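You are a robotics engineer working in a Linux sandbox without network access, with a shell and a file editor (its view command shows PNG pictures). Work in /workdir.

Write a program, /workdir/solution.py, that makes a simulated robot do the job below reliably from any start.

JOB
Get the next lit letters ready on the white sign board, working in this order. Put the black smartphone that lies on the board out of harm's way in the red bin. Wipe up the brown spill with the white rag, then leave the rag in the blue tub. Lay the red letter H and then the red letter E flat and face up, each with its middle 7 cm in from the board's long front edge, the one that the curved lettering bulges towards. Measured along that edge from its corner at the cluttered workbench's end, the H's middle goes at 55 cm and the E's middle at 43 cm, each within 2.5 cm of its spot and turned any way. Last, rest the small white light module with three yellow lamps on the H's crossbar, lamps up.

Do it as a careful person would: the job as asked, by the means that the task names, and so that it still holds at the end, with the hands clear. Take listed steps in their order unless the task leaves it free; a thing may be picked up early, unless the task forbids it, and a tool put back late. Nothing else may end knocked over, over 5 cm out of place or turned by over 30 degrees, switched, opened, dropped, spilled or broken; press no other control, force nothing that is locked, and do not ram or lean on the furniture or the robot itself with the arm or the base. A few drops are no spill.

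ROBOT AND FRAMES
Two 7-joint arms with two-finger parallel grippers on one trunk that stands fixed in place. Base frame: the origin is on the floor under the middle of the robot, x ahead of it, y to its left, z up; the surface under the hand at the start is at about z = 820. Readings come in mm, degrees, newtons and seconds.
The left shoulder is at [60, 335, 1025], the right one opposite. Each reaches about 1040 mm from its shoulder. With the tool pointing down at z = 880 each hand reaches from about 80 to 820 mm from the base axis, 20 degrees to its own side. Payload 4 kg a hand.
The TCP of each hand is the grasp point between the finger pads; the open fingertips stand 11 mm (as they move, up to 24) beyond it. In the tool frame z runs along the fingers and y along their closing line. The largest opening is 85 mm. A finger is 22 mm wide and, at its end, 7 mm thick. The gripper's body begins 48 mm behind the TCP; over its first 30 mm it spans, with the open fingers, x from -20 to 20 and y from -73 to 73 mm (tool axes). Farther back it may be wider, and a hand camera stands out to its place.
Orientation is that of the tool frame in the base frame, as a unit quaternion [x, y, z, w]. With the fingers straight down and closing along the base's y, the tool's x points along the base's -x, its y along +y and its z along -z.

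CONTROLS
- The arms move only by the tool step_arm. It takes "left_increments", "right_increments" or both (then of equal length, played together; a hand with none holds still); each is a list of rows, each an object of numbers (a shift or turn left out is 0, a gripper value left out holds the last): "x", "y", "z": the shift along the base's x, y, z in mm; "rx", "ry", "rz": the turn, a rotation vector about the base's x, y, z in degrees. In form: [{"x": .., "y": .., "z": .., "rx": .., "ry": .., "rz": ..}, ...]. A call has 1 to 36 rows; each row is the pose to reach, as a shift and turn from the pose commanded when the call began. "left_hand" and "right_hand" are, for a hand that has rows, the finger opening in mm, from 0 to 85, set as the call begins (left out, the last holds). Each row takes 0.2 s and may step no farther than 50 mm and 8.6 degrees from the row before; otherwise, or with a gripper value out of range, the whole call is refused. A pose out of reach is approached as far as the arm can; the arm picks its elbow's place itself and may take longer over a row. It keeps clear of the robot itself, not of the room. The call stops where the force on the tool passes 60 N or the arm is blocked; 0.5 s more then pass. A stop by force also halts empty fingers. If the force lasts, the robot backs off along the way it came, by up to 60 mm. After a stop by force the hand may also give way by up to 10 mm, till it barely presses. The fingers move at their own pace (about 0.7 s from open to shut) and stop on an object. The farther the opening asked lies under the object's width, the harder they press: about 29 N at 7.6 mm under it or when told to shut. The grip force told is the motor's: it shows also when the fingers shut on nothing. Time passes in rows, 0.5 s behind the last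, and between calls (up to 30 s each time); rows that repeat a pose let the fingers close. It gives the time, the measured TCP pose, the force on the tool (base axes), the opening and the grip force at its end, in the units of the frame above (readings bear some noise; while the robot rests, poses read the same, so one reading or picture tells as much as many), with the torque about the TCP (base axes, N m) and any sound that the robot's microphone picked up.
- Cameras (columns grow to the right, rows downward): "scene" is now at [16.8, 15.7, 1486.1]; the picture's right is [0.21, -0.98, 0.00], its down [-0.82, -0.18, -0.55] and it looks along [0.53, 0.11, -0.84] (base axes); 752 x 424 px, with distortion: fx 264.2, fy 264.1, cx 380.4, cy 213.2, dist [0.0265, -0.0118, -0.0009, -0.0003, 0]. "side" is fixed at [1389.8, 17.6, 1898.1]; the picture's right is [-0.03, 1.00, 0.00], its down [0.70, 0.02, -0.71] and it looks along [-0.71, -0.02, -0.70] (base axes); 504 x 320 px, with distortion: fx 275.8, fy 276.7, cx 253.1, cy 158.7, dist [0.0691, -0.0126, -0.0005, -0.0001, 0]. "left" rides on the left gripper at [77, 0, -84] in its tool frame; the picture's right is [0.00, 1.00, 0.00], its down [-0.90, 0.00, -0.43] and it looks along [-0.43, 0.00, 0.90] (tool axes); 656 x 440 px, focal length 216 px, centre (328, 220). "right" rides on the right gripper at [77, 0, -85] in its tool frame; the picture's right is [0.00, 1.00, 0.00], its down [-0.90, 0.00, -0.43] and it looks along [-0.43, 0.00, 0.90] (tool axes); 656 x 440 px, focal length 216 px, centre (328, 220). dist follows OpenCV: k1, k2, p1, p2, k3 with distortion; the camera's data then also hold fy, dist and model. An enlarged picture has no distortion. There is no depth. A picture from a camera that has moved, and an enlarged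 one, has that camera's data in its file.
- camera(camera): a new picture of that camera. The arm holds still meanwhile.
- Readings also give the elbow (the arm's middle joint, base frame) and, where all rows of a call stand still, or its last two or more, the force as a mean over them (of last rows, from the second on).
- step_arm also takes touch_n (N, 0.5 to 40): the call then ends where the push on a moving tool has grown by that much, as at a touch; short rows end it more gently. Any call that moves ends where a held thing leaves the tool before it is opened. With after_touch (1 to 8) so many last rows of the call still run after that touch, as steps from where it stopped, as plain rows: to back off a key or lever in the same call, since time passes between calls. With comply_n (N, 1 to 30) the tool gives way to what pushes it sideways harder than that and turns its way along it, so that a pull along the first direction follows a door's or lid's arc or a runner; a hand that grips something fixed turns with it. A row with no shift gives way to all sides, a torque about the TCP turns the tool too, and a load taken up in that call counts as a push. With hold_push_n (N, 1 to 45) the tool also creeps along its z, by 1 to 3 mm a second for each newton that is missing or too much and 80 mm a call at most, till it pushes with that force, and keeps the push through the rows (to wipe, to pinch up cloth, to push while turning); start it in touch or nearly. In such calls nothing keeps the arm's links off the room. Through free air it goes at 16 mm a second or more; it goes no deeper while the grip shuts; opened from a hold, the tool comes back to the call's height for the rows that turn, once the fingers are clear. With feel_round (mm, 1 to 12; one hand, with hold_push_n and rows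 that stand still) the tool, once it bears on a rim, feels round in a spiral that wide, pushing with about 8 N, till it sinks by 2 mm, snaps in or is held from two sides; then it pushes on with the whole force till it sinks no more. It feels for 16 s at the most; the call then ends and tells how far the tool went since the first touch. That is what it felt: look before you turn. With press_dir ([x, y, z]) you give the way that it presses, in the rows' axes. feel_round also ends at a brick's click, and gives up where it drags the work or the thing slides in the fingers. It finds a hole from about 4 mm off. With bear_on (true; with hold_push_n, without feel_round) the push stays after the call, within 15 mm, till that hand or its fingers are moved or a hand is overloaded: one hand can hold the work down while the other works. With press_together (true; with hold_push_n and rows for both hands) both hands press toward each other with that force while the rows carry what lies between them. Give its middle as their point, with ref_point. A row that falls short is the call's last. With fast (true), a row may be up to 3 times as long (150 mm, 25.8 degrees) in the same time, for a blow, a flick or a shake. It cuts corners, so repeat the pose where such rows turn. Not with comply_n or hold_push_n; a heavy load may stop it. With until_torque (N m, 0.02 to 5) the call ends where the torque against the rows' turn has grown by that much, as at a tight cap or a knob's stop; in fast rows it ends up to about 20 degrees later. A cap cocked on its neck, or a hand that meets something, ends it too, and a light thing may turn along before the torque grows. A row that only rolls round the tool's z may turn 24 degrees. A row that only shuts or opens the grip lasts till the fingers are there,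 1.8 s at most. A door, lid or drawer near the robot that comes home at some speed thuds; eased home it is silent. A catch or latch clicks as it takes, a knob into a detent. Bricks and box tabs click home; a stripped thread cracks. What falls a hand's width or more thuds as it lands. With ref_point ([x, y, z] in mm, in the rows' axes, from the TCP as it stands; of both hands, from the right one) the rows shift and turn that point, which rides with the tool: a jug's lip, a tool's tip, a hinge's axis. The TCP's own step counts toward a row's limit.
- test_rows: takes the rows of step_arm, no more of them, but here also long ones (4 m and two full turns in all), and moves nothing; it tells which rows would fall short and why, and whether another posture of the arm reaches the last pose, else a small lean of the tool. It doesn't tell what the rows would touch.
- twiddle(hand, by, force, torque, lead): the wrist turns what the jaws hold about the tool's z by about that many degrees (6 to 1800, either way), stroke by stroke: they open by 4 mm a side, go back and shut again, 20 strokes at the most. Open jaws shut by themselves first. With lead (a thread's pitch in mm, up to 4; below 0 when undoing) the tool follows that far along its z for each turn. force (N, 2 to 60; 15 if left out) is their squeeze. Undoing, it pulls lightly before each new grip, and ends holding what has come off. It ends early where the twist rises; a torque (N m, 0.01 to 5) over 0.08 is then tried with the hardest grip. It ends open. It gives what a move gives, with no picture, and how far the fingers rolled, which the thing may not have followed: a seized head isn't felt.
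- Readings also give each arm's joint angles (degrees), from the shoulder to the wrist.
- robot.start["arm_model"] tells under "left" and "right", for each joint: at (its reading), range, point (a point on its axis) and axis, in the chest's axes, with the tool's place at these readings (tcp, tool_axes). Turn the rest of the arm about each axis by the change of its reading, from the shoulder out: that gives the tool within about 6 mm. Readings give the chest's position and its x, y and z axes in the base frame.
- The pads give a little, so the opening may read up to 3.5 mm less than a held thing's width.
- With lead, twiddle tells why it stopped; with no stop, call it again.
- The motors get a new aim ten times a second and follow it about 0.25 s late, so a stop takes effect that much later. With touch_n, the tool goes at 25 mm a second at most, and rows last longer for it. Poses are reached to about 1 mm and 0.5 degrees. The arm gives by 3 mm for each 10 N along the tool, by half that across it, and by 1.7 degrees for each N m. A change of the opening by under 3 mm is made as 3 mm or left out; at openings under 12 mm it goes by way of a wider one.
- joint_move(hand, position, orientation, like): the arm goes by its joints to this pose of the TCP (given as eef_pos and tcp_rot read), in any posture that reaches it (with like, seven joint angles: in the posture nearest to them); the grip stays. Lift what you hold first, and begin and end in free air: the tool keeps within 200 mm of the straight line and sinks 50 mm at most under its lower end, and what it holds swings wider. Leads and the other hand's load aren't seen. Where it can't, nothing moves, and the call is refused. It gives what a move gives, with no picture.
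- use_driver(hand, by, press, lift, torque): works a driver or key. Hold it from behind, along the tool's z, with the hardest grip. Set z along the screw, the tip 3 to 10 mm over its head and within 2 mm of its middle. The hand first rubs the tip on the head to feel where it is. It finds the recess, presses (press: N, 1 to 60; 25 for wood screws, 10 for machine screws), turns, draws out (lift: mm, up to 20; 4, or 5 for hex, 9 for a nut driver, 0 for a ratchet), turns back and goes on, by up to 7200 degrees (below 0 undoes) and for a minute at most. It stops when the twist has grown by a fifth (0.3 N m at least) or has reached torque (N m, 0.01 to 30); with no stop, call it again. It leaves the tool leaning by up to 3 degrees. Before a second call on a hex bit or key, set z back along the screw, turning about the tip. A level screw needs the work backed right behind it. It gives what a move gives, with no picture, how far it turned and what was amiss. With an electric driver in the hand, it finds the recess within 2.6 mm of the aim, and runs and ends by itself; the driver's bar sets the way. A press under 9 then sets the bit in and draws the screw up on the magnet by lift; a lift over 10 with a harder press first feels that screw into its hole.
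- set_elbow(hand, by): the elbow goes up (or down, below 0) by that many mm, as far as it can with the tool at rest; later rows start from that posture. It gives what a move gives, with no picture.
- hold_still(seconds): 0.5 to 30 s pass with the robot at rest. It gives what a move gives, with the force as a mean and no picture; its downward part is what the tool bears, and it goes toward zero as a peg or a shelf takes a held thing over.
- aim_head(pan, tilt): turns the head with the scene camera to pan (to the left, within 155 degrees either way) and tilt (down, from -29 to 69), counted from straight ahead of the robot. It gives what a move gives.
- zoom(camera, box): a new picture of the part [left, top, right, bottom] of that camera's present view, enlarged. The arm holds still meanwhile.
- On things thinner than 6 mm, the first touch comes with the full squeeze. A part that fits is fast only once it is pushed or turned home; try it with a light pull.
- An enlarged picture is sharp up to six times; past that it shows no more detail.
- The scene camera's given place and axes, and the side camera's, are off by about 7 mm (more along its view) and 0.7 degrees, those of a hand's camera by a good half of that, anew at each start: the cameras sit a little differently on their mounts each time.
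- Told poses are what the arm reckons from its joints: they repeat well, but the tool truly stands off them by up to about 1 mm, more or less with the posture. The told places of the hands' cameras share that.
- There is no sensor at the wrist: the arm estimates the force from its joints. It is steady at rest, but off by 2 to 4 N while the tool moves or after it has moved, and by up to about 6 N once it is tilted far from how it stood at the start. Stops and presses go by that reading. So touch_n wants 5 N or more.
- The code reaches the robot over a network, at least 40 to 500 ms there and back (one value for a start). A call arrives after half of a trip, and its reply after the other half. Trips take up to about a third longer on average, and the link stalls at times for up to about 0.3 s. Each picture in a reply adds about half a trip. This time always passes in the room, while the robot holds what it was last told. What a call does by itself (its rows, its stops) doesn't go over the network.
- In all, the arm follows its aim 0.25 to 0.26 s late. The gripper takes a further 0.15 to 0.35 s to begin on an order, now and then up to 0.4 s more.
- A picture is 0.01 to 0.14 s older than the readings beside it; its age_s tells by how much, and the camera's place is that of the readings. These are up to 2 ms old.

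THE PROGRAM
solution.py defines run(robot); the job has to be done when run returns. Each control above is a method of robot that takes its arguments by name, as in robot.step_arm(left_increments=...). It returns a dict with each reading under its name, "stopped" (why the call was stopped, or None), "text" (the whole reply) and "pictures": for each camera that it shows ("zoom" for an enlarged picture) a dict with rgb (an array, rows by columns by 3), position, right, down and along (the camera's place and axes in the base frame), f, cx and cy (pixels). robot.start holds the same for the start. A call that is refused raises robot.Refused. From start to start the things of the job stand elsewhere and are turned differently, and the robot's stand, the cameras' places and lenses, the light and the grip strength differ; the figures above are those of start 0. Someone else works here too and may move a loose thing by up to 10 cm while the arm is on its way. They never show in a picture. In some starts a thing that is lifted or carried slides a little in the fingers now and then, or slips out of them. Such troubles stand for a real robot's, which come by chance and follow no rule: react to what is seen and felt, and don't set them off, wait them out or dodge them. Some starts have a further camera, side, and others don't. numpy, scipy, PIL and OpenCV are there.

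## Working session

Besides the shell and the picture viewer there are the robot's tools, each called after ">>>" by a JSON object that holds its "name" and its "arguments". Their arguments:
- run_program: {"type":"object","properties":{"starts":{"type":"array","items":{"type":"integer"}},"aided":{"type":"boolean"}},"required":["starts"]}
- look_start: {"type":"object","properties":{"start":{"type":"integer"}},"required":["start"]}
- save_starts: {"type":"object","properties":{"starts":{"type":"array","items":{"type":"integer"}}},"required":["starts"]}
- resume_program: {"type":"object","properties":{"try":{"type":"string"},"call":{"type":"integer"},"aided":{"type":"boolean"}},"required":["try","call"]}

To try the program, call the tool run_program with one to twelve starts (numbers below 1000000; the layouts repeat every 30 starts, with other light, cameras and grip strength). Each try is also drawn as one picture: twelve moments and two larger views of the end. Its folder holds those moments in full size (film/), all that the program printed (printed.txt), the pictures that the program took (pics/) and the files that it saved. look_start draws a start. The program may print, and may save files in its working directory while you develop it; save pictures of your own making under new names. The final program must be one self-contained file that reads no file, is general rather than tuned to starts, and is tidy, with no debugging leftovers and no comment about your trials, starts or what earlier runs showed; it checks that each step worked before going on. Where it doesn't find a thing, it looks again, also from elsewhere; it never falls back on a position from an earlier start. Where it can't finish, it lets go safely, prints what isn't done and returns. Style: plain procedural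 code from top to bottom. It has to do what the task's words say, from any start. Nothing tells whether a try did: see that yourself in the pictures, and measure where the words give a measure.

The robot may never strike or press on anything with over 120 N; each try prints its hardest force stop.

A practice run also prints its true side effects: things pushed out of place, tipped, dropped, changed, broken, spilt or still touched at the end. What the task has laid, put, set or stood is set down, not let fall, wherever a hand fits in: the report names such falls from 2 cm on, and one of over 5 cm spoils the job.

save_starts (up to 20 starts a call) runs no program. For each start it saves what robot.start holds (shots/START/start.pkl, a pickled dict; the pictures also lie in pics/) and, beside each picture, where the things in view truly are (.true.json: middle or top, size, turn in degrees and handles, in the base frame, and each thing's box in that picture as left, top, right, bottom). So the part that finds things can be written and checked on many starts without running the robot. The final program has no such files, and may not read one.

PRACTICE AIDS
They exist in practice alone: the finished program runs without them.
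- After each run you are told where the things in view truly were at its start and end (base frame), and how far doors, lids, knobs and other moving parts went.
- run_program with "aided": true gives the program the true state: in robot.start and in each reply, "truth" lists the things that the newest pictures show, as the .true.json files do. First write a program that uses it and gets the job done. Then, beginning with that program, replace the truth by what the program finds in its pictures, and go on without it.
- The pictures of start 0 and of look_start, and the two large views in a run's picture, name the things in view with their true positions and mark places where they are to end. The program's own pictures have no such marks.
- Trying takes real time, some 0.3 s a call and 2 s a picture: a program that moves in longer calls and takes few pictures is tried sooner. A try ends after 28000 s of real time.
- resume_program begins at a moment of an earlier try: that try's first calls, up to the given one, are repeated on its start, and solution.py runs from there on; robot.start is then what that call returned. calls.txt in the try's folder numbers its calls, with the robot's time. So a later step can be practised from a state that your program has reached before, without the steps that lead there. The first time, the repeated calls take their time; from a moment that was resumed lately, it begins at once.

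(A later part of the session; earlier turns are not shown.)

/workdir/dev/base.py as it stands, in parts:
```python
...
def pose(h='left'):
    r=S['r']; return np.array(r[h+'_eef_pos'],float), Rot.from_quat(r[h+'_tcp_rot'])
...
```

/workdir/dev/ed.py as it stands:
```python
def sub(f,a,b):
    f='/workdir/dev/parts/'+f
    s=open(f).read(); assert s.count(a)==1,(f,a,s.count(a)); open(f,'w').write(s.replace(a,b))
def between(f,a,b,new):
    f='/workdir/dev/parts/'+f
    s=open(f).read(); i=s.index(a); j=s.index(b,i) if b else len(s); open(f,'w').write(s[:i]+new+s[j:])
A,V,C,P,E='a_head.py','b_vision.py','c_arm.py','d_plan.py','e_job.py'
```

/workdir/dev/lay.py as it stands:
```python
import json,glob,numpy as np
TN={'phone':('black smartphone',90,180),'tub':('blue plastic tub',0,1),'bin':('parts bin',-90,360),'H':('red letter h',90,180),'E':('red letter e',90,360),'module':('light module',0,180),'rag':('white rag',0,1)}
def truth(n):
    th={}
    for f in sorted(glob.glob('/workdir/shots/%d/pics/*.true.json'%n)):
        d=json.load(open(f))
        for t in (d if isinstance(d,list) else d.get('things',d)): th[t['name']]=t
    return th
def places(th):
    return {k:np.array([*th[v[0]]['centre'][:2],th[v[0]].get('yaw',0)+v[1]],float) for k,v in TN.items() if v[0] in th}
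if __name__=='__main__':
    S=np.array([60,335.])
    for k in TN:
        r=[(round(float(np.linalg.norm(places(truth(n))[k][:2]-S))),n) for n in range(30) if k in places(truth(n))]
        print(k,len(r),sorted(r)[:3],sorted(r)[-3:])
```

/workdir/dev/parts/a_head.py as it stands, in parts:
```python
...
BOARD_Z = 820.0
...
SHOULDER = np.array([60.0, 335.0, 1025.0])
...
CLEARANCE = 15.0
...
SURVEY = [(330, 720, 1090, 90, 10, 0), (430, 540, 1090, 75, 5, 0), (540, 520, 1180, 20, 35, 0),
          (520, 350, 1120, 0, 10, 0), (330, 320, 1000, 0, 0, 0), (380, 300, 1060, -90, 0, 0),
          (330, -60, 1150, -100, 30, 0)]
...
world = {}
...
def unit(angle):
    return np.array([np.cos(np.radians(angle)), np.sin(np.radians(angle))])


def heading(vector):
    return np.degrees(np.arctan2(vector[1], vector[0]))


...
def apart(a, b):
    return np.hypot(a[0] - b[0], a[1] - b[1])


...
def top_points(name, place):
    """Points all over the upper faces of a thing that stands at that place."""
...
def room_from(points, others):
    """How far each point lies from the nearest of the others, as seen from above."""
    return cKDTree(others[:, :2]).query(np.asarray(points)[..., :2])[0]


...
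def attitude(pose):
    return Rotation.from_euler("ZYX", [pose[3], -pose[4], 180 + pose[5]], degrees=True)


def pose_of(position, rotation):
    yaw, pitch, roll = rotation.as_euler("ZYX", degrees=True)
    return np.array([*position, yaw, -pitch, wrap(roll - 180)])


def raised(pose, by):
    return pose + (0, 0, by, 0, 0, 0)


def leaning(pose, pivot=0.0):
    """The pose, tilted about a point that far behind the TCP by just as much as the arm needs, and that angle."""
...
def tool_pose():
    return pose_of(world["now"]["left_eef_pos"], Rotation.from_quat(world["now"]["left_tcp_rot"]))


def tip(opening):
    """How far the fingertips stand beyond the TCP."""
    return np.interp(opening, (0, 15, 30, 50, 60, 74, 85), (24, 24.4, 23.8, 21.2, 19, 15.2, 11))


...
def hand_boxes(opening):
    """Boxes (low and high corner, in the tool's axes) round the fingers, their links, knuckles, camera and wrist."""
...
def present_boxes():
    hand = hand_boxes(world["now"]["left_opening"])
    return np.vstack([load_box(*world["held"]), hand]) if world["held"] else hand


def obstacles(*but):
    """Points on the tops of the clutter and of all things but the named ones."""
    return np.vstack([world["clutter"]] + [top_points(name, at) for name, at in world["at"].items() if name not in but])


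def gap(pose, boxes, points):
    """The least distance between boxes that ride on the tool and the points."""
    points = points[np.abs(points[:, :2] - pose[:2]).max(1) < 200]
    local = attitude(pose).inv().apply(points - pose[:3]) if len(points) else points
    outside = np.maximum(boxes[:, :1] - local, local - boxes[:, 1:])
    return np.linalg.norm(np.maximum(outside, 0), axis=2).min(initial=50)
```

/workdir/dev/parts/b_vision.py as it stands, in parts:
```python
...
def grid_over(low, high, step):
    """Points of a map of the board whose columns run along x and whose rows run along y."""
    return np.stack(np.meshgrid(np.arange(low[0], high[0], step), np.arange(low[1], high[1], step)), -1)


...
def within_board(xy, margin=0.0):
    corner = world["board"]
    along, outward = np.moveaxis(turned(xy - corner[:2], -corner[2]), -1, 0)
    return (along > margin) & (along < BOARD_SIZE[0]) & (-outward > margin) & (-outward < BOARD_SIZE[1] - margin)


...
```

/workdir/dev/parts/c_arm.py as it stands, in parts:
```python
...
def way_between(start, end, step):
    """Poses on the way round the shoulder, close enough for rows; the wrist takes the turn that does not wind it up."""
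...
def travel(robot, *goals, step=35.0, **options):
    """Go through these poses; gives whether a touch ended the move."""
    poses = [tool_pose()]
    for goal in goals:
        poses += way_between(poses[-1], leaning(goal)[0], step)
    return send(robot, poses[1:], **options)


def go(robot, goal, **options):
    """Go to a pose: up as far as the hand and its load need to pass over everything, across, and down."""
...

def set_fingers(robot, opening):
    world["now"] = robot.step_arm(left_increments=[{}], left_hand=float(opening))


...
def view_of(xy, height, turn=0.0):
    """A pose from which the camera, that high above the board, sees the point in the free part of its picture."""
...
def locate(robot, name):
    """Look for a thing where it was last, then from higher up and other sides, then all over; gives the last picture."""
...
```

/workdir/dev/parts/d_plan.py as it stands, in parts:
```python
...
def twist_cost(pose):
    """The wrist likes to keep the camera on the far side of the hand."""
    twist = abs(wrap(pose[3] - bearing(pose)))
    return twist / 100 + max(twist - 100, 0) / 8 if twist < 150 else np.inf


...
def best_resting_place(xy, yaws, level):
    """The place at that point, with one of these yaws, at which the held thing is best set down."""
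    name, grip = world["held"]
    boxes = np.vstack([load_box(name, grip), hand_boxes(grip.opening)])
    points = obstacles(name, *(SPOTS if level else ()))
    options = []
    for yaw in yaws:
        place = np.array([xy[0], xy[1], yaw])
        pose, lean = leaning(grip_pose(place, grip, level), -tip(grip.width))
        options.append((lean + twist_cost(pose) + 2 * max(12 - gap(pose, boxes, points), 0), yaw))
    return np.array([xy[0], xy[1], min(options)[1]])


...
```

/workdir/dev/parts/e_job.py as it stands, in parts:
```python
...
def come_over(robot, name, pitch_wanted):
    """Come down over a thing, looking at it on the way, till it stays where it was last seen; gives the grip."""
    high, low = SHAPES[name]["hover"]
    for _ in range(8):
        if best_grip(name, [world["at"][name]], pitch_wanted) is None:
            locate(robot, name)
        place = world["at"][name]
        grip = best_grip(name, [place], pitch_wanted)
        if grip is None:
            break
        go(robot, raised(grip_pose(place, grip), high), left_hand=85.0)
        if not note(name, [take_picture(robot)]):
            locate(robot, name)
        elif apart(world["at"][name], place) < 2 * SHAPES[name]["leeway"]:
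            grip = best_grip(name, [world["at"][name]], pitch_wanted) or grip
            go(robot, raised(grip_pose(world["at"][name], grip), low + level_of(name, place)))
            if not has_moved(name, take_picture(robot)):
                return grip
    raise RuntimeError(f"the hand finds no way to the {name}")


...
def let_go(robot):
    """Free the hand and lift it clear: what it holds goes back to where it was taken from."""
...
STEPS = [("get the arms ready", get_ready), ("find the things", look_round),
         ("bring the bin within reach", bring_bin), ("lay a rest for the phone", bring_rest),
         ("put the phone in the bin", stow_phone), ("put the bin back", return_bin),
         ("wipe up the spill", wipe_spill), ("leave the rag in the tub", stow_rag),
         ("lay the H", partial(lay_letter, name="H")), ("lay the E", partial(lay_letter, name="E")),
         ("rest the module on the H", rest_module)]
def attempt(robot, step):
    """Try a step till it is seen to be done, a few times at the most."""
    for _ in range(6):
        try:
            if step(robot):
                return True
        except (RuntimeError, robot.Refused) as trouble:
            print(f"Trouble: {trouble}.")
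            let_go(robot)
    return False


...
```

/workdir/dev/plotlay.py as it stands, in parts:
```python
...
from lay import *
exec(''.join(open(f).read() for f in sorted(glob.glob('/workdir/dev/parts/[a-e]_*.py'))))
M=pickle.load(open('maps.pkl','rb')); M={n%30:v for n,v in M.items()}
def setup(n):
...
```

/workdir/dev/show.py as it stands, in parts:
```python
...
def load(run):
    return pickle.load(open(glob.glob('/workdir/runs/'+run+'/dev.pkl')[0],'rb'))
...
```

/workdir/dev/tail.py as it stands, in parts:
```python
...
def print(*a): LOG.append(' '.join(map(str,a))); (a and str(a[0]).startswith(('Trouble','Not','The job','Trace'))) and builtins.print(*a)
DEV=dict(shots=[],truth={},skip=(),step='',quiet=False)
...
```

>>> {"name": "run_program", "arguments": {"starts": [322,365,369,381,394,400,427], "aided": true}}

```text
start 322: the program ran to its end; ended at 189 s after 94 calls; force stops 0; side effects: none; picture: runs/029_start322/film.png
truly, at the start (base frame, mm): black smartphone middle [714.0, 441.0, 825.0], turned 108.0 degrees; parts bin middle [902.0, 791.0, 883.0], turned 140.0 degrees; white rag middle [555.0, 248.0, 827.0], its own corners [[487.0, 243.0, 822.0], [508.0, 218.0, 821.0], [590.0, 191.0, 821.0], [558.0, 189.0, 827.0]], 52% lying open; blue plastic tub middle [702.0, 256.0, 843.0], turned 82.0 degrees; red letter h middle [310.0, 711.0, 825.0], turned -90.0 degrees; sign board top [640.0, 300.0, 820.0], turned -90.0 degrees; red letter e middle [272.0, 473.0, 825.0], turned -90.0 degrees; light module middle [461.0, 394.0, 822.0], turned -27.0 degrees; curled blue liner scrap middle [405.0, -19.0, 834.0], its own corners [[438.0, -92.0, 837.0], [435.0, 11.0, 829.0], [439.0, 13.0, 827.0], [438.0, -87.0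, 837.0]], 66% lying open; self-adhesive light strip middle [534.0, 10.0, 829.0], its own corners [[502.0, 5.0, 821.0], [881.0, 145.0, 823.0], [881.0, 145.0, 829.0], [501.0, 0.0, 821.0]], 98% lying open; blue backing liner middle [535.0, 10.0, 829.0], its own corners [[462.0, 21.0, 826.0], [880.0, 146.0, 823.0], [880.0, 146.0, 829.0], [461.0, 17.0, 822.0]], 99% lying open
truly, at the end (base frame, mm): black smartphone middle [908.0, 795.0, 830.0], turned 139.0 degrees; parts bin middle [902.0, 791.0, 883.0], turned 139.0 degrees; white rag middle [555.0, 248.0, 827.0], its own corners [[487.0, 243.0, 822.0], [508.0, 218.0, 821.0], [590.0, 191.0, 821.0], [558.0, 189.0, 827.0]], 52% lying open; blue plastic tub middle [702.0, 256.0, 843.0], turned 82.0 degrees; red letter h middle [310.0, 711.0, 825.0], turned -90.0 degrees; sign board top [640.0, 300.0, 820.0], turned -90.0 degrees; red letter e middle [448.0, 619.0, 826.0], turned -124.0 degrees; light module middle [461.0, 394.0, 822.0], turned -27.0 degrees; silver foil pouch middle [956.0, 460.0, 823.0]
truly, parts that move: black smartphone side button slides from 0 (shut) to 1 (open) mm: -0 at the start, -0 to -0 on the way, -0 at the end
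The job is done.

start 365: the program ran to its end; ended at 213 s after 122 calls; force stops 0; side effects: none; picture: runs/029_start365/film.png
truly, at the start (base frame, mm): black smartphone middle [680.0, 368.0, 825.0], turned -153.0 degrees; parts bin middle [698.0, 730.0, 883.0], turned -44.0 degrees; white rag middle [505.0, 148.0, 827.0], its own corners [[437.0, 143.0, 822.0], [458.0, 118.0, 821.0], [540.0, 91.0, 821.0], [508.0, 89.0, 827.0]], 52% lying open; blue plastic tub middle [670.0, 140.0, 843.0], turned -90.0 degrees; red letter h middle [279.0, 505.0, 825.0], turned -90.0 degrees; sign board top [590.0, 200.0, 820.0], turned -90.0 degrees; red letter e middle [251.0, 424.0, 825.0], turned -90.0 degrees; light module middle [238.0, 273.0, 822.0], turned 96.0 degrees; curled blue liner scrap middle [355.0, -119.0, 834.0], its own corners [[388.0, -192.0, 837.0], [385.0, -89.0, 829.0], [389.0, -87.0, 827.0], [388.0, -187.0, 837.0]], 66% lying open; self-adhesive light strip middle [484.0, -90.0, 829.0], its own corners [[452.0, -95.0, 821.0], [831.0, 45.0, 823.0], [831.0, 45.0, 829.0], [451.0, -100.0, 821.0]], 98% lying open; blue backing liner middle [485.0, -90.0, 829.0], its own corners [[412.0, -79.0, 826.0], [830.0, 46.0, 823.0], [830.0, 46.0, 829.0], [411.0, -83.0, 822.0]], 99% lying open
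truly, at the end (base frame, mm): black smartphone middle [681.0, 710.0, 830.0], turned -44.0 degrees; parts bin middle [699.0, 730.0, 883.0], turned -44.0 degrees; white rag middle [505.0, 148.0, 827.0], its own corners [[437.0, 143.0, 822.0], [458.0, 118.0, 821.0], [540.0, 91.0, 821.0], [508.0, 89.0, 827.0]], 52% lying open; blue plastic tub middle [670.0, 140.0, 843.0], turned -90.0 degrees; red letter h middle [279.0, 505.0, 825.0], turned -90.0 degrees; sign board top [590.0, 200.0, 820.0], turned -90.0 degrees; red letter e middle [579.0, 485.0, 825.0], turned -140.0 degrees; light module middle [238.0, 273.0, 822.0], turned 96.0 degrees
truly, parts that move: black smartphone side button slides from 0 (shut) to 1 (open) mm: -0 at the start, -0 to -0 on the way, -0 at the end
Trouble: the E is no longer in the fingers.
Trouble: the E is no longer in the fingers.
Trouble: the E is no longer in the fingers.
The job is done.

start 369: the program ran to its end; ended at 211 s after 93 calls; force stops 0; side effects: none; picture: runs/029_start369/film.png
truly, at the start (base frame, mm): black smartphone middle [648.0, 576.0, 825.0], turned 102.0 degrees; parts bin middle [696.0, 845.0, 883.0], turned -22.0 degrees; white rag middle [505.0, 298.0, 827.0], its own corners [[437.0, 293.0, 822.0], [458.0, 268.0, 821.0], [540.0, 241.0, 821.0], [508.0, 239.0, 827.0]], 52% lying open; blue plastic tub middle [670.0, 290.0, 843.0], turned -90.0 degrees; red letter h middle [243.0, 647.0, 825.0], turned -90.0 degrees; sign board top [590.0, 350.0, 820.0], turned -90.0 degrees; red letter e middle [221.0, 414.0, 825.0], turned -90.0 degrees; light module middle [272.0, 548.0, 822.0], turned -29.0 degrees; blue backing liner middle [485.0, 60.0, 829.0], its own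 corners [[412.0, 71.0, 826.0], [830.0, 196.0, 823.0], [830.0, 196.0, 829.0], [411.0, 67.0, 822.0]], 99% lying open; self-adhesive light strip middle [484.0, 60.0, 829.0], its own corners [[452.0, 55.0, 821.0], [831.0, 195.0, 823.0], [831.0, 195.0, 829.0], [451.0, 50.0, 821.0]], 98% lying open; curled blue liner scrap middle [355.0, 31.0, 834.0], its own corners [[388.0, -42.0, 837.0], [385.0, 61.0, 829.0], [389.0, 63.0, 827.0], [388.0, -37.0, 837.0]], 66% lying open
truly, at the end (base frame, mm): black smartphone middle [692.0, 823.0, 829.0], turned 158.0 degrees; parts bin middle [697.0, 842.0, 883.0], turned -22.0 degrees; white rag middle [505.0, 298.0, 827.0], its own corners [[437.0, 293.0, 822.0], [458.0, 268.0, 821.0], [540.0, 241.0, 821.0], [508.0, 239.0, 827.0]], 52% lying open; blue plastic tub middle [670.0, 290.0, 843.0], turned -90.0 degrees; red letter h middle [243.0, 647.0, 825.0], turned -90.0 degrees; sign board top [590.0, 350.0, 820.0], turned -90.0 degrees; red letter e middle [580.0, 442.0, 825.0], turned -28.0 degrees; light module middle [272.0, 548.0, 822.0], turned -29.0 degrees
truly, parts that move: black smartphone side button slides from 0 (shut) to 1 (open) mm: -0 at the start, -0 to -0 on the way, -0 at the end
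The job is done.

start 381: the program ran to its end; ended at 189 s after 93 calls; force stops 0; side effects: none; picture: runs/029_start381/film.png
truly, at the start (base frame, mm): black smartphone middle [704.0, 307.0, 825.0], turned 124.0 degrees; parts bin middle [818.0, 665.0, 883.0], turned 147.0 degrees; white rag middle [505.0, 148.0, 827.0], its own corners [[437.0, 143.0, 822.0], [458.0, 118.0, 821.0], [540.0, 91.0, 821.0], [508.0, 89.0, 827.0]], 52% lying open; blue plastic tub middle [670.0, 140.0, 843.0], turned -90.0 degrees; red letter h middle [295.0, 607.0, 825.0], turned -90.0 degrees; sign board top [590.0, 200.0, 820.0], turned -90.0 degrees; red letter e middle [253.0, 393.0, 825.0], turned -90.0 degrees; light module middle [493.0, 284.0, 822.0], turned -54.0 degrees; curled blue liner scrap middle [355.0, -119.0, 834.0], its own corners [[388.0, -192.0, 837.0], [385.0, -89.0, 829.0], [389.0, -87.0, 827.0], [388.0, -187.0, 837.0]], 66% lying open; self-adhesive light strip middle [484.0, -90.0, 829.0], its own corners [[452.0, -95.0, 821.0], [831.0, 45.0, 823.0], [831.0, 45.0, 829.0], [451.0, -100.0, 821.0]], 98% lying open; blue backing liner middle [485.0, -90.0, 829.0], its own corners [[412.0, -79.0, 826.0], [830.0, 46.0, 823.0], [830.0, 46.0, 829.0], [411.0, -83.0, 822.0]], 99% lying open
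truly, at the end (base frame, mm): black smartphone middle [822.0, 666.0, 829.0], turned 147.0 degrees; parts bin middle [818.0, 664.0, 883.0], turned 147.0 degrees; white rag middle [505.0, 148.0, 827.0], its own corners [[437.0, 143.0, 822.0], [458.0, 118.0, 821.0], [540.0, 91.0, 821.0], [508.0, 89.0, 827.0]], 52% lying open; blue plastic tub middle [670.0, 140.0, 843.0], turned -90.0 degrees; red letter h middle [295.0, 607.0, 825.0], turned -90.0 degrees; sign board top [590.0, 200.0, 820.0], turned -90.0 degrees; red letter e middle [582.0, 395.0, 825.0], turned -125.0 degrees; light module middle [493.0, 284.0, 822.0], turned -54.0 degrees; silver foil pouch middle [906.0, 360.0, 823.0]
truly, parts that move: black smartphone side button slides from 0 (shut) to 1 (open) mm: -0 at the start, -0 to -0 on the way, -0 at the end
The job is done.

start 394: the program ran to its end; ended at 197 s after 88 calls; force stops 0; side effects: none; picture: runs/029_start394/film.png
truly, at the start (base frame, mm): black smartphone middle [697.0, 455.0, 825.0], turned -111.0 degrees; parts bin middle [511.0, 724.0, 883.0], turned -136.0 degrees; white rag middle [505.0, 298.0, 827.0], its own corners [[437.0, 293.0, 822.0], [458.0, 268.0, 821.0], [540.0, 241.0, 821.0], [508.0, 239.0, 827.0]], 52% lying open; blue plastic tub middle [656.0, 286.0, 843.0], turned -173.0 degrees; red letter h middle [267.0, 843.0, 825.0], turned -90.0 degrees; sign board top [590.0, 350.0, 820.0], turned -90.0 degrees; red letter e middle [240.0, 571.0, 825.0], turned -90.0 degrees; light module middle [391.0, 222.0, 822.0], turned -38.0 degrees; curled blue liner scrap middle [355.0, 31.0, 834.0], its own corners [[388.0, -42.0, 837.0], [385.0, 61.0, 829.0], [389.0, 63.0, 827.0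], [388.0, -37.0, 837.0]], 66% lying open; blue backing liner middle [485.0, 60.0, 829.0], its own corners [[412.0, 71.0, 826.0], [830.0, 196.0, 823.0], [830.0, 196.0, 829.0], [411.0, 67.0, 822.0]], 99% lying open; self-adhesive light strip middle [484.0, 60.0, 829.0], its own corners [[452.0, 55.0, 821.0], [831.0, 195.0, 823.0], [831.0, 195.0, 829.0], [451.0, 50.0, 821.0]], 98% lying open
truly, at the end (base frame, mm): black smartphone middle [506.0, 730.0, 830.0], turned 45.0 degrees; parts bin middle [511.0, 724.0, 883.0], turned -135.0 degrees; white rag middle [505.0, 298.0, 827.0], its own corners [[437.0, 293.0, 822.0], [458.0, 268.0, 821.0], [540.0, 241.0, 821.0], [508.0, 239.0, 827.0]], 52% lying open; blue plastic tub middle [656.0, 286.0, 843.0], turned -173.0 degrees; red letter h middle [267.0, 843.0, 825.0], turned -90.0 degrees; sign board top [590.0, 350.0, 820.0], turned -90.0 degrees; red letter e middle [372.0, 398.0, 825.0], turned -79.0 degrees; light module middle [391.0, 222.0, 822.0], turned -38.0 degrees
truly, parts that move: black smartphone side button slides from 0 (shut) to 1 (open) mm: -0 at the start, -0 to -0 on the way, -0 at the end
Trouble: the phone is no longer in the fingers.
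The job is done.

start 400: the program ran to its end; ended at 233 s after 109 calls; force stops 0; side effects: none; picture: runs/029_start400/film.png
truly, at the start (base frame, mm): black smartphone middle [660.0, 557.0, 825.0], turned 120.0 degrees; parts bin middle [877.0, 750.0, 882.0], turned -20.0 degrees; white rag middle [505.0, 248.0, 827.0], its own corners [[437.0, 243.0, 822.0], [458.0, 218.0, 821.0], [540.0, 191.0, 821.0], [508.0, 189.0, 827.0]], 52% lying open; blue plastic tub middle [644.0, 319.0, 843.0], turned 96.0 degrees; red letter h middle [276.0, 733.0, 825.0], turned -90.0 degrees; sign board top [590.0, 300.0, 820.0], turned -90.0 degrees; red letter e middle [250.0, 526.0, 825.0], turned -90.0 degrees; light module middle [201.0, 454.0, 822.0], turned -44.0 degrees; blue backing liner middle [485.0, 10.0, 829.0], its own corners [[412.0, 21.0, 826.0], [830.0, 146.0, 823.0], [830.0, 146.0, 829.0], [411.0, 17.0, 822.0]], 99% lying open; self-adhesive light strip middle [484.0, 10.0, 829.0], its own corners [[452.0, 5.0, 821.0], [831.0, 145.0, 823.0], [831.0, 145.0, 829.0], [451.0, 1.0, 821.0]], 98% lying open; curled blue liner scrap middle [355.0, -19.0, 834.0], its own corners [[388.0, -92.0, 837.0], [385.0, 11.0, 829.0], [389.0, 13.0, 827.0], [388.0, -87.0, 837.0]], 66% lying open
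truly, at the end (base frame, mm): black smartphone middle [873.0, 729.0, 829.0], turned 159.0 degrees; parts bin middle [879.0, 749.0, 883.0], turned -21.0 degrees; white rag middle [505.0, 248.0, 827.0], its own corners [[437.0, 243.0, 822.0], [458.0, 218.0, 821.0], [540.0, 191.0, 821.0], [508.0, 189.0, 827.0]], 52% lying open; blue plastic tub middle [644.0, 319.0, 843.0], turned 96.0 degrees; red letter h middle [276.0, 733.0, 825.0], turned -90.0 degrees; sign board top [590.0, 300.0, 820.0], turned -90.0 degrees; red letter e middle [507.0, 605.0, 825.0], turned -108.0 degrees; light module middle [201.0, 454.0, 822.0], turned -44.0 degrees; silver foil pouch middle [906.0, 460.0, 823.0]
truly, parts that move: black smartphone side button slides from 0 (shut) to 1 (open) mm: -0 at the start, -0 to -0 on the way, -0 at the end
The job is done.

start 427: the program ran to its end; ended at 150 s after 77 calls; force stops 0; side effects: none; picture: runs/029_start427/film.png
truly, at the start (base frame, mm): black smartphone middle [623.0, 336.0, 825.0], turned -114.0 degrees; parts bin middle [639.0, 766.0, 884.0], turned 150.0 degrees; white rag middle [505.0, 148.0, 827.0], its own corners [[437.0, 143.0, 822.0], [458.0, 118.0, 821.0], [540.0, 91.0, 821.0], [508.0, 89.0, 827.0]], 52% lying open; blue plastic tub middle [678.0, 163.0, 843.0], turned 100.0 degrees; red letter h middle [241.0, 632.0, 825.0], turned -90.0 degrees; sign board top [590.0, 200.0, 820.0], turned -90.0 degrees; red letter e middle [224.0, 427.0, 825.0], turned -90.0 degrees; light module middle [412.0, 304.0, 822.0], turned 73.0 degrees; curled blue liner scrap middle [355.0, -119.0, 834.0], its own corners [[388.0, -192.0, 837.0], [385.0, -89.0, 829.0], [389.0, -87.0, 827.0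], [388.0, -187.0, 837.0]], 66% lying open; self-adhesive light strip middle [484.0, -90.0, 829.0], its own corners [[452.0, -95.0, 821.0], [831.0, 45.0, 823.0], [831.0, 45.0, 829.0], [451.0, -100.0, 821.0]], 98% lying open; blue backing liner middle [485.0, -90.0, 829.0], its own corners [[412.0, -79.0, 826.0], [830.0, 46.0, 823.0], [830.0, 46.0, 829.0], [411.0, -83.0, 822.0]], 99% lying open
truly, at the end (base frame, mm): black smartphone middle [642.0, 768.0, 830.0], turned -30.0 degrees; parts bin middle [640.0, 766.0, 884.0], turned 150.0 degrees; white rag middle [505.0, 148.0, 827.0], its own corners [[437.0, 143.0, 822.0], [458.0, 118.0, 821.0], [540.0, 91.0, 821.0], [508.0, 89.0, 827.0]], 52% lying open; blue plastic tub middle [678.0, 163.0, 843.0], turned 100.0 degrees; red letter h middle [241.0, 632.0, 825.0], turned -90.0 degrees; sign board top [590.0, 200.0, 820.0], turned -90.0 degrees; red letter e middle [565.0, 486.0, 825.0], turned -158.0 degrees; light module middle [412.0, 304.0, 822.0], turned 73.0 degrees
truly, parts that move: black smartphone side button slides from 0 (shut) to 1 (open) mm: -0 at the start, -0 to -0 on the way, -0 at the end
The job is done.
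```

```bash
cd /workdir/runs; sed -n '/== bring/,$p' 029_start365/log.txt; echo; sed -n '/== bring/,$p' 029_start394/log.txt; grep -h "in bin\|set down\|false stop" 029*/log.txt
```

```text
== bring the bin within reach t=34
  #7 bin [698 728 226] moved 3 [0.99, 0.99, 0.99] err -0.2 -1.9 -0.1
== lay a rest for the phone t=49
  #8 phone [680 366 297] moved 1 [0.93, 0.93, 0.93] err -0.3 -2.3 -0.4
  #9 E [251 423   0] moved 1 [0.89, 0.5, 0.49] err -0.0 -1.1 0.0
  moved? E [0.3 0.3 0.6] 0.88 0.87
E (0, -8, 0, 90, 20, 33, 3, -6) level -0.2
  moved? E [ 0.  -0.5  1.2] 0.88 0.9
  opening 19.9
Trouble: the E is no longer in the fingers.
  #12 phone [680 366 296] moved 0 [0.93, 0.93, 0.93] err -0.2 -2.2 -0.6
  #13 E [339 446 352] moved 74 [0.82, 0.69, 0.47] err -4.3 -0.3 -1.1
  #14 E [341 445 353] moved 2 [0.87, 0.33, 0.29] err -2.3 -1.0 0.1
  moved? E [-0.8  0.3  0.6] 0.88 0.88
E (0, 4.5, 0, 0, 56, 76, 0, 0) level -0.1
  moved? E [-0.5  0.5  1.6] 0.88 0.89
  opening 56.9
Trouble: the E is no longer in the fingers.
  #17 phone [680 366 296] moved 0 [0.93, 0.93, 0.93] err -0.4 -2.2 -0.6
  #18 E [369 449 348] moved 60 [0.76, 0.63, 0.45] err -3.9 -1.7 0.4
  #19 E [371 449 348] moved 2 [0.82, 0.44, 0.22] err -2.1 -1.7 -0.2
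  moved? E [-0.8  0.3  0.3] 0.87 0.87
E (0, 4.5, 0, 0, 56, 76, 0, 0) level 1.1
  moved? E [-0.5  1.  -0.6] 0.83 0.86
  opening 56.2
Trouble: the E is no longer in the fingers.
  #22 phone [680 366 296] moved 0 [0.93, 0.93, 0.93] err -0.1 -2.4 -0.6
  #23 E [410 458 345] moved 56 [0.89, 0.66, 0.45] err -1.3 -2.1 0.3
  #24 E [410 458 345] moved 1 [0.86, 0.4, 0.0] err -0.9 -2.4 0.0
  moved? E [-0.3  0.8  0.3] 0.92 0.92
E (0, 4.5, 0, 0, 56, 76, 0, 0) level 0.1
  moved? E [0.  0.8 0.9] 0.94 0.94
  opening 56.2
E set down 0.4 [583. 488. 840. -50.  -0.  -0.]
  #27 E [580 483 310] moved 2 [0.95, 0.95, 0.26] err -0.3 -1.8 0.3
== put the phone in the bin t=150
  #28 bin [698 728 226] moved 0 [0.99, 0.99, 0.99] err -0.3 -2.1 -0.1
  floor covered 0.0
  #29 phone [680 365 296] moved 1 [0.94, 0.47, 0.0] err -0.5 -2.8 -0.6
  moved? phone [ 0.  -0.4  0. ] 0.9 0.9
phone (-3, 0, 0, 0, 74, 85, 0, 0) level 0.3
  moved? phone [ 0.  -0.4  0.3] 0.91 0.91
  opening 74.1
phone set down 7.0 [578. 486. 845. -50.  -0.  -0.]
  #32 phone [579 482 310] moved 2 [0.88, 0.88, 0.88] err -0.4 -2.0 0.0
  moved? phone [ 0.2 -0.4  0.2] 0.9 0.9
phone (-3, 0, -10, 0, 74, 85, 0, 0) level 0.1
  moved? phone [ 0.  -0.4  0.3] 0.93 0.92
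  opening 73.7
  moved? bin [0.6 1.2 0. ] 0.98 0.97
in bin [-0.   0.5  1.  -0.3  0.1  0.5] [680. 709. 839.  46.   1.  -0.]
  narrowed 66.3
  #36 bin [698 727 226] moved 1 [0.87, 0.87, 0.87] err -0.9 -3.1 0.1
  floor covered 0.33
== put the bin back t=208
The job is done.
end t=213

== bring the bin within reach t=38
  #7 bin [510 724 134] moved 1 [0.99, 0.99, 0.99] err -0.7 -0.2 0.4
== lay a rest for the phone t=56
  #8 phone [696 456 339] moved 2 [0.94, 0.94, 0.29] err -0.8 0.6 0.4
  #9 E [239 572   0] moved 1 [0.87, 0.42, 0.31] err -0.8 0.9 0.0
  moved? E [-0.3  0.5  0.3] 0.94 0.94
E (0, 4.5, 0, 0, 56, 76, 0, 0) level 1.2
  moved? E [-0.3  0.5  0.6] 0.93 0.93
  opening 55.9
E set down -0.2 [369. 399. 840.  11.  -0.   0.]
  #12 E [369 397  11] moved 2 [0.92, 0.46, 0.44] err -1.5 0.3 -0.4
== put the phone in the bin t=89
  #13 bin [510 724 135] moved 0 [0.99, 0.99, 0.99] err -0.7 -0.2 0.5
  floor covered 0.0
  #14 phone [698 455 339] moved 2 [0.92, 0.92, 0.38] err 1.1 -0.2 -0.2
  moved? phone [-0.8  0.6  0.5] 0.89 0.9
phone (-3, 0, 0, 0, 74, 85, 0, 0) level -0.6
  moved? phone [-1.   1.2  0.6] 0.9 0.92
  opening 74.1
Trouble: the phone is no longer in the fingers.
  #17 bin [510 724 495] moved 0 [0.99, 0.99, 0.99] err -0.6 0.2 0.5
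  floor covered 0.0
  #18 phone [599 440 347] moved 87 [0.88, 0.67, 0.67] err -1.2 -1.3 -0.8
  #19 phone [599 441 348] moved 1 [0.95, 0.95, 0.28] err -0.7 -0.2 -0.0
  moved? phone [ 1.6 -0.4  0. ] 0.84 0.85
phone (-3, 0, 0, 0, 74, 85, 0, 0) level -0.6
  moved? phone [ 1.6 -0.8  0. ] 0.73 0.74
  opening 74.1
phone set down -0.2 [367. 397. 845.  11.  -0.   0.]
  #22 phone [371 399  11] moved 2 [0.88, 0.88, 0.88] err -0.4 1.4 0.1
  moved? phone [0. 0. 0.] 0.9 0.9
phone (-3, 0, -10, 0, 74, 85, 0, 0) level -0.4
  moved? phone [ 0.   0.4 -0.2] 0.92 0.92
  opening 73.7
  moved? bin [-1.2  0.3 -0.2] 0.98 0.98
in bin [-0.1  0.5  0.6 -0.1  0.3 -0. ] [507. 728. 839. 135.  -0.  -0.]
  narrowed 66.1
  #26 bin [511 725 135] moved 1 [0.86, 0.86, 0.86] err -0.4 0.8 -0.5
  floor covered 0.36
== put the bin back t=192
The job is done.
end t=197
  false stop
E set down 4.0 [448. 624. 840. -34.   0.   0.]
phone set down 0.8 [448. 616. 845. -34.  -0.   0.]
in bin [-0.2  0.2  1.2 -0.1  0.   0.6] [723. 696. 840.  49.   7.  -2.]
E set down 0.4 [583. 488. 840. -50.  -0.  -0.]
phone set down 7.0 [578. 486. 845. -50.  -0.  -0.]
in bin [-0.   0.5  1.  -0.3  0.1  0.5] [680. 709. 839.  46.   1.  -0.]
E set down 0.7 [577. 445. 841.  63.  -8.   0.]
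phone set down 0.5 [582. 444. 845.  63.  -0.   0.]
in bin [-0.   0.2  3.2  0.   0.3  0.2] [649. 795. 839.  67.   5.  -3.]
E set down 0.2 [584. 398. 841. -35.  -4.   0.]
phone set down 0.5 [583. 394. 845. -35.  -0.   0.]
in bin [-0.4  0.4  2.8  0.1  0.2 -0. ] [742. 633. 839.  57.   4.  -3.]
E set down -0.2 [369. 399. 840.  11.  -0.   0.]
phone set down -0.2 [367. 397. 845.  11.  -0.   0.]
in bin [-0.1  0.5  0.6 -0.1  0.3 -0. ] [507. 728. 839. 135.  -0.  -0.]
  false stop
E set down 3.2 [506. 609. 840. -18.  -0.   0.]
phone set down 0.3 [508. 603. 845. -18.  -0.   0.]
in bin [ 0.3 -1.   3.5  0.2 -0.   0.2] [630. 809. 839.  69.   4.  -2.]
E set down 4.8 [570. 485. 841. -68.  -6.  -0.]
phone set down 0.8 [564. 489. 845. -68.  -0.   0.]
in bin [-0.3  0.2  1.8 -0.2  0.1  0.3] [640. 766. 839.  60.   1.  -0.]
```

```bash
cd /workdir/dev; cat > dry.py <<'EOF'
import sys,time,pickle,glob,builtins,traceback
from lay import *
exec(''.join(l for f in sorted(glob.glob('/workdir/dev/parts/[a-e]_*.py')) for l in open(f) if '#DEV' not in l))
M=pickle.load(open('maps.pkl','rb')); M={n%30:v for n,v in M.items()}
class Fake:
    class Refused(Exception): pass
    def __init__(s): s.pose=np.array(SURVEY[-1],float); s.op=85.; s.hi={}; s.log=[]; s.n=0
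    def reply(s,stopped=None): return dict(left_eef_pos=s.pose[:3].copy(),left_tcp_rot=attitude(s.pose).as_quat(),left_opening=s.op,stopped=stopped,text='',clock=0)
    def step_arm(s,left_increments,left_hand=None,touch_n=None,**k):
        base=s.pose; s.n+=1
        if left_hand is not None: s.op=left_hand if left_hand>0 else s.want
        for r in left_increments:
            g=lambda ks:np.array([r.get(c,0) for c in ks],float)
            new=pose_of(base[:3]+g('xyz'),Rotation.from_rotvec(g(('rx','ry','rz')),degrees=True)*attitude(base))
            assert np.linalg.norm(new[:3]-s.pose[:3])<=50 and np.degrees((attitude(new)*attitude(s.pose).inv()).magnitude())<=8.6,'long row'
            s.pose=new
            if world['held']:
                nm,gr=world['held']; h=s.pose[2]+tip(gr.width)-BOARD_Z-gr.z
                s.log[-1][1]=max(s.log[-1][1],h)
        return s.reply()
def feel_down(robot,*goals): travel(robot,*goals,step=20)
take_picture=lambda robot:None
note=lambda name,*a:True
has_moved=lambda *a:False
_pick=pick_up; _come=come_over; _carry=carry_bin
def come_over(robot,name,p):
    g=_come(robot,name,p); robot.want=g.width; robot.log.append([name+('*' if g.z<0 else ''),0]); return g
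def carry_bin(robot,goal): robot.want=4; _carry(robot,goal)
def phone_in_bin(robot): locate(robot,'bin'); return apart(world['at']['phone'],world['at']['bin'])<60
def rag_in_tub(robot): locate(robot,'tub'); return apart(world['at']['rag'],world['at']['tub'])<30
def stains(robot,grid): go(robot,view_of(world['spill'].mean(0),330)); return np.zeros(grid.shape[:2],np.float32)
def one(n,seed=None):
    th=truth(n); c=np.array(th['sign board']['top'][:2]); robot=Fake()
    pouch=grid_over(c+(221,60),c+(411,260),4.).reshape(-1,2); sp=grid_over(c+(-145,140),c+(-93,196),4.).reshape(-1,2)
    world.clear(); world.update(now=robot.reply(),at=places(th),held=None,missed=[],surveys=1,board=np.array([*(c+(-410,-610)),90]),clutter=np.c_[pouch,np.full(len(pouch),835)],spill=M[n]['spill'] if n in M else sp)
    tag=''; when=-1
    if seed is not None:
        rng=np.random.default_rng(seed*100+n); k=rng.choice(['phone','phone','H','E','module','rag','tub','bin']); when=rng.integers(2,{'phone':5,'bin':5,'rag':7,'tub':8}.get(k,10))
    for i,(words,step) in enumerate(STEPS):
        if i<2: continue
        if i==when:
            home=world['at'][k]
            for _ in range(200):
                p=home+(*(rng.uniform(30,100)*unit(rng.uniform(0,360))),rng.uniform(-10,10)); tp=top_points(k,p)
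                if room_from(tp,np.vstack([obstacles(k)[:,:2],world['spill']])).min()>10 and within_board(tp[:,:2],0).all(): world['at'][k]=p; break
            tag='%s@%d r%d'%(k,i,apart(p,SHOULDER))
        err=None
        for _ in range(4):
            try:
                if step(robot): break
                err='False'
            except RuntimeError as e: err=str(e); let_go(robot)
        else: return n,tag,'FAIL %s: %s'%(words,err),robot
    return n,tag,'',robot
def job(a):
    try: n,tag,res,r=one(*a); return '%s %s %s | %s'%(a,tag,res,' '.join('%s:%d'%tuple(l) for l in r.log))
    except Exception: return '%s CRASH %s'%(a,traceback.format_exc()[-400:])
if __name__=='__main__':
    from multiprocessing import Pool
    seeds=[None] if len(sys.argv)<2 else range(int(sys.argv[1]),int(sys.argv[2]))
    with Pool() as p:
        for l in p.imap(job,[(n,s) for s in seeds for n in range(30)]): print(l)
EOF
nproc; time python3 dry.py
```

```text
2
(0, None)   | E:81 phone:57 phone*:195 E:56 rag:270 H:57 E:64 module:81
(1, None)   | E:58 phone:74 phone*:197 rag:270 H:65 E:72 module:81
(2, None)   | E:56 phone:97 phone*:195 rag:270 H:65 E:72 module:81
(3, None)   | E:57 phone:65 phone*:195 rag:270 H:65 E:72 module:81
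(4, None)   | E:56 phone:57 phone*:195 rag:270 H:186 E:72 module:81
(5, None)   | E:82 phone:57 phone*:196 rag:270 H:49 E:72 module:83
(6, None)   | E:57 phone:73 phone*:195 E:56 rag:270 H:65 E:72 module:81
(7, None)   | E:57 phone:57 phone*:196 module:65 rag:270 H:57 E:64 module:81
(8, None)   | E:56 phone:57 phone*:197 module:65 rag:270 H:65 E:72 module:81
(9, None)   | E:58 phone:57 phone*:196 rag:270 H:58 E:56 module:81
(10, None)   | E:56 phone:57 phone*:197 rag:270 H:49 E:72 module:78
(11, None)   | E:58 phone:57 phone*:195 module:65 rag:270 H:66 E:64 module:81
(12, None)   | E:89 phone:73 phone*:195 rag:270 H:178 E:72 module:81
(13, None)   | E:56 phone:65 phone*:195 rag:270 H:66 E:72 module:81
(14, None)   | E:56 phone:57 phone*:195 rag:270 H:177 E:72 module:81
(15, None)   | E:56 phone:137 phone*:197 rag:270 H:49 E:72 module:81
(16, None)   | E:73 phone:57 phone*:195 module:65 rag:270 H:49 E:104 module:81
(17, None)   | E:82 phone:57 phone*:197 rag:270 H:66 E:72 module:81
(18, None)   | E:65 phone:57 phone*:197 rag:270 H:57 E:72 module:81
(19, None)   | E:64 phone:57 phone*:197 rag:270 H:49 E:104 module:81
(20, None)   | E:64 phone:57 phone*:195 module:65 rag:270 H:83 E:72 module:81
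(21, None)   | E:57 phone:57 phone*:197 module:65 E:56 rag:270 H:49 E:104 module:81
(22, None)   | E:56 phone:57 phone*:197 module:65 rag:270 H:65 E:72 module:81
(23, None)   | E:64 phone:57 phone*:196 rag:270 H:57 E:72 module:81
(24, None)   | E:58 phone:57 phone*:195 rag:270 H:65 E:72 module:81
(25, None)   | E:56 phone:73 phone*:197 rag:270 H:65 E:72 module:81
(26, None)   | E:56 phone:57 phone*:195 rag:270 H:57 E:64 module:81
(27, None)   | E:73 phone:57 phone*:197 rag:270 H:57 E:72 module:81
(28, None)   | E:64 phone:57 phone*:195 E:120 rag:270 H:49 E:72 module:81
(29, None)   | E:72 phone:121 phone*:197 rag:270 H:50 E:72 module:83
real	0m34.192s
user	1m2.341s
sys	0m0.286s
```

```bash
cd /workdir/dev; sed -i 's/h=s.pose\[2\]+tip(gr.width)/h=s.pose[2]-tip(gr.width)/' dry.py; cat > dry2.py <<'EOF'
import dry
from dry import *
_go=dry.go
def go(robot,goal,**o):
    if world['held'] and world['held'][0]!='rag' and goal[2]<900:
        here=tool_pose(); g=leaning(goal)[0]; boxes=present_boxes(); boxes[0,0,2]=-130; h=max(here[2],g[2])+10
        way=way_between(raised(here,h-here[2]),raised(g,h-g[2]),20); out=[]
        for nm in ('bin','tub','rag'):
            gs=[gap(p,boxes,top_points(nm,world['at'][nm])) for p in [raised(here,h-here[2])]+way]
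            if min(gs)<15: out.append('%s %s box%d'%(nm,np.round(gs).astype(int),np.argmin([gap(([raised(here,h-here[2])]+way)[np.argmin(gs)],boxes[i:i+1],top_points(nm,world['at'][nm])) for i in range(len(boxes))])))
        if out: print('  ',world['held'][0],np.round(here[[0,1,3]]),np.round(g[[0,1,3]]),*out)
    _go(robot,goal,**o)
dry.go=go
np.set_printoptions(linewidth=250)
for n in (2,4,12,14,15,16,19,21,28,29): print(n); one(n)
EOF
python3 dry2.py
```

```text
2
   phone [696. 497. -28.] [427. 394.  21.] tub [19 11  6  8  7 12 18 30 41 50 50 50 50 50 50 50] box0
4
   H [268. 843.   0.] [251. 290. -10.] bin [50 44 28 13  0  0  0  0  0  0  0  0  0  0  0  4 14 24 34 45 50 50 50 50 50 50 50 50 50 50 50 50 50 50 50 50 50 50 50 50 50 50 50 50] box6
12
   E [220. 664.  90.] [381. 387. -56.] bin [50 46 40 35  8  1  1  4 20 39 50 50 50 50 50 50 50 50 50 50 50] box6
   H [259. 756. 180.] [251. 290. -10.] bin [44 34 26 14  0  0  0  0  0  0  6 23 18 17 28 40 50 50 50 50 50 50 50 50 50 50 50 50 50 50 50 50 50 50 50 50] box0
14
   phone [618. 426.  17.] [322. 364.  12.] bin [12 21 30 39 48 50 50 50 50 50 50 50 50 50 50 50 50] box5
   H [297. 640.   0.] [250. 190. -40.] bin [36 19  1  0  0  0  0  9  0 13 29 45 50 50 50 50 50 50 50 50 50 50 50 50 50 50 50 50 50 50 50 50 50] box6
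15
   phone [714. 276. -30.] [533. 487. -49.] bin [50 50 49 32 15  2  0  0  0  3  9 16 23 31 39 48 50] box5
16
   E [666. 457.  68.] [253.  23. -40.] tub [50 50 50 50 50 50 50 47 37 27 17 14  9  1  0  0  0  0  4 18 34 49 50 50 50 50 50 50 50 50 50 50 50 50 50 50 50 50 50 50 50] box0 rag [50 50 50 50 50 50 50 50 50 48 41 36 30 22 13  5  8 11 23 37 50 50 50 50 50 50 50 50 50 50 50 50 50 50 50 50 50 50 50 50 50] box0
19
   E [644. 443. -53.] [253.  23. -40.] tub [50 50 50 50 50 50 50 50 39 28 20 14  8  3  0  0  5 13 20 33 47 50 50 50 50 50 50 50 50 50 50 50 50 50 50 50 50 50 50] box0
21
   E [639. 429.  15.] [253.  23. -40.] tub [50 50 50 50 50 50 50 48 42 30 16  8  7  7 12 21 31 39 48 50 50 50 50 50 50 50 50 50 50 50 50 50 50 50 50 50 50 50] box0
28
   E [507. 579. -31.] [491. 654. -15.] bin [50 45 34 23 13] box5
   E [491. 654. -15.] [303. 123. -40.] bin [13 23 33 43 50 50 50 50 50 50 50 50 50 50 50 50 50 50 50 50 50 50 50 50 50 50 50 50 50 50 50 50 50 50 50 50 50 50 50] box5
29
   phone [645. 509.  -6.] [402. 693. -38.] bin [50 50 50 50 50 50 47 37 27 18 11  8  7 10 24 38 50 50] box5
```

```bash
cd /workdir/dev; python3 - <<'EOF'
from ed import *
between(C,'def go(robot','def set_fingers(','''def way_across(here, goal, boxes):
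    """The lowest level way between two poses that is clear for the boxes; a load goes round what is tall, if it can."""
    points, lowest = obstacles(*(world["held"] or ())[:1]), max(here[2], goal[2])
    for height in np.arange(lowest, max(lowest, 1060) + 1, 8):
        start, end = [leaning(raised(pose, height - pose[2]))[0] for pose in (here, goal)]
        direct = way_between(start, end, 20)
        if all(gap(pose, boxes, points) > CLEARANCE for pose in direct):
            break
        for bend in (40, -40, 80, -80, 130, -130) if world["held"] and height < lowest + 30 else ():
            via = direct[len(direct) // 2] + (*(bend * unit(heading(end - start) + 90)), 0, 0, 0, 0)
            if leaning(via)[1] == 0 and within_board(via[:2], 60):
                detour = way_between(start, via, 20) + way_between(via, end, 20)
                if all(gap(pose, boxes, points) > CLEARANCE for pose in detour):
                    return start, via, end
    return start, end


def go(robot, goal, **options):
    """Go to a pose: up as far as the hand and its load need to pass everything, across, and down."""
    here, goal, boxes = tool_pose(), leaning(goal)[0], present_boxes()
    if "left_hand" in options:
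        boxes = np.vstack([boxes, hand_boxes(options["left_hand"])])
    if world["held"]:
        boxes[0, 0, 2] = -130
    start, *vias, end = way_across(here, goal, boxes)
    up = [raised(here, 4), start] if start[2] > here[2] + 4 else []
    down = [end, goal] if end[2] > goal[2] + 4 else [goal]
    travel(robot, *up, *vias, *down, **options)


''')
sub(P,'2 * max(12 - gap(pose, boxes, points), 0), yaw))','2 * max(CLEARANCE + 3 - gap(pose, boxes, points), 0), yaw))')
sub(E,'for _ in range(6):\n        try:\n            if step','for _ in range(8):\n        try:\n            if step')
EOF
time python3 dry.py
```

```text
(0, None)   | E:25 phone:27 phone*:165 E:17 rag:221 H:17 E:25 module:33
(1, None)   | E:18 phone:44 phone*:167 rag:221 H:33 E:25 module:33
(2, None)   | E:17 phone:27 phone*:165 rag:221 H:33 E:17 module:33
(3, None)   | E:18 phone:27 phone*:165 rag:221 H:33 E:25 module:33
(4, None)   | E:17 phone:27 phone*:165 rag:221 H:153 E:25 module:33
(5, None)   | E:26 phone:27 phone*:166 rag:221 H:17 E:17 module:34
(6, None)   | E:17 phone:27 phone*:165 E:17 rag:221 H:33 E:25 module:33
(7, None)   | E:18 phone:27 phone*:165 module:17 rag:221 H:25 E:17 module:33
(8, None)   | E:17 phone:27 phone*:166 module:17 rag:221 H:17 E:25 module:33
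(9, None)   | E:18 phone:27 phone*:166 rag:221 H:25 E:17 module:33
(10, None)   | E:17 phone:27 phone*:166 rag:221 H:17 E:33 module:34
(11, None)   | E:18 phone:27 phone*:165 module:17 rag:221 H:33 E:17 module:33
(12, None)   | E:17 phone:43 phone*:165 rag:221 H:145 E:17 module:33
(13, None)   | E:17 phone:27 phone*:165 rag:221 H:33 E:17 module:33
(14, None)   | E:17 phone:27 phone*:165 rag:221 H:145 E:25 module:33
(15, None)   | E:17 phone:27 phone*:166 rag:221 H:17 E:17 module:33
(16, None)   | E:33 phone:27 phone*:165 module:17 rag:221 H:17 E:17 module:33
(17, None)   | E:42 phone:27 phone*:166 rag:221 H:26 E:17 module:33
(18, None)   | E:17 phone:27 phone*:166 rag:221 H:25 E:17 module:33
(19, None)   | E:17 phone:27 phone*:167 rag:221 H:17 E:25 module:33
(20, None)   | E:17 phone:27 phone*:165 module:17 rag:221 H:34 E:17 module:33
(21, None)   | E:17 phone:27 phone*:166 module:17 E:17 rag:221 H:17 E:25 module:33
(22, None)   | E:17 phone:27 phone*:167 module:17 rag:221 H:25 E:25 module:33
(23, None)   | E:25 phone:27 phone*:166 rag:221 H:25 E:17 module:33
(24, None)   | E:18 phone:27 phone*:165 rag:221 H:33 E:25 module:33
(25, None)   | E:17 phone:27 phone*:166 rag:221 H:33 E:25 module:33
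(26, None)   | E:17 phone:27 phone*:165 rag:221 H:17 E:25 module:33
(27, None)   | E:17 phone:27 phone*:166 rag:221 H:17 E:17 module:33
(28, None)   | E:17 phone:27 phone*:165 E:33 rag:221 H:17 E:25 module:33
(29, None)   | E:25 phone:27 phone*:166 rag:221 H:17 E:25 module:34
real	0m34.237s
user	1m3.641s
sys	0m0.134s
```

```bash
cd /workdir/dev; python3 - <<'EOF'
from ed import *
between(C,'def way_across(','def go(robot','''def detours(start, end, middle):
    """Poses over the board, beside the middle of a way and turned from it, through which the way can be bent."""
    aside = unit(heading(end - start) + 90)
    vias = [middle + (*(bend * aside), 0, spin, 0, 0) for spin in (0, 50, -50) for bend in (40, -40, 80, -80, 130, -130)]
    return [via for via in vias if leaning(via)[1] == 0 and within_board(via[:2], 50) and twist_cost(via) < 3]


def way_across(here, goal, boxes):
    """The lowest level way between two poses that is clear for the boxes; a load goes round what is tall, if it can."""
    points, lowest = obstacles(*(world["held"] or ())[:1]), max(here[2], goal[2])
    for height in np.arange(lowest, max(lowest, 1060) + 1, 8):
        start, end = [leaning(raised(pose, height - pose[2]))[0] for pose in (here, goal)]
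        direct = way_between(start, end, 20)
        if all(gap(pose, boxes, points) > CLEARANCE for pose in direct):
            break
        for via in detours(start, end, direct[len(direct) // 2]) if world["held"] and height < BOARD_Z + 75 else []:
            bent = way_between(start, via, 20) + way_between(via, end, 20)
            if all(gap(pose, boxes, points) > CLEARANCE for pose in bent):
                return start, via, end
    return start, end


''')
EOF
time python3 dry.py | grep -v "H:[0-3]\?[0-9] "; sed -i 's/for n in (.*): print(n)/for n in (4,12,14): print(n)/' dry2.py; python3 dry2.py
```

```text
(4, None)   | E:17 phone:27 phone*:165 rag:221 H:57 E:25 module:33
(12, None)   | E:17 phone:27 phone*:165 rag:221 H:145 E:17 module:33
(14, None)   | E:17 phone:27 phone*:165 rag:221 H:49 E:25 module:33
4
   H [268. 843.   0.] [251. 290. -10.] bin [50 44 28 13  0  0  0  0  0  0  0  0  0  0  0  4 14 24 34 45 50 50 50 50 50 50 50 50 50 50 50 50 50 50 50 50 50 50 50 50 50 50 50 50] box6
12
   E [220. 664.  90.] [381. 387. -56.] bin [50 46 40 35  8  1  1  4 20 39 50 50 50 50 50 50 50 50 50 50 50] box6
   H [259. 756. 180.] [251. 290. -10.] bin [44 34 26 14  0  0  0  0  0  0  6 23 18 17 28 40 50 50 50 50 50 50 50 50 50 50 50 50 50 50 50 50 50 50 50 50] box0
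14
   phone [618. 426.  17.] [322. 364.  12.] bin [12 21 30 39 48 50 50 50 50 50 50 50 50 50 50 50 50] box5
   H [297. 640.   0.] [250. 190. -40.] bin [36 19  1  0  0  0  0  9  0 13 29 45 50 50 50 50 50 50 50 50 50 50 50 50 50 50 50 50 50 50 50 50 50] box6
real	0m35.070s
user	1m6.650s
sys	0m0.209s
```

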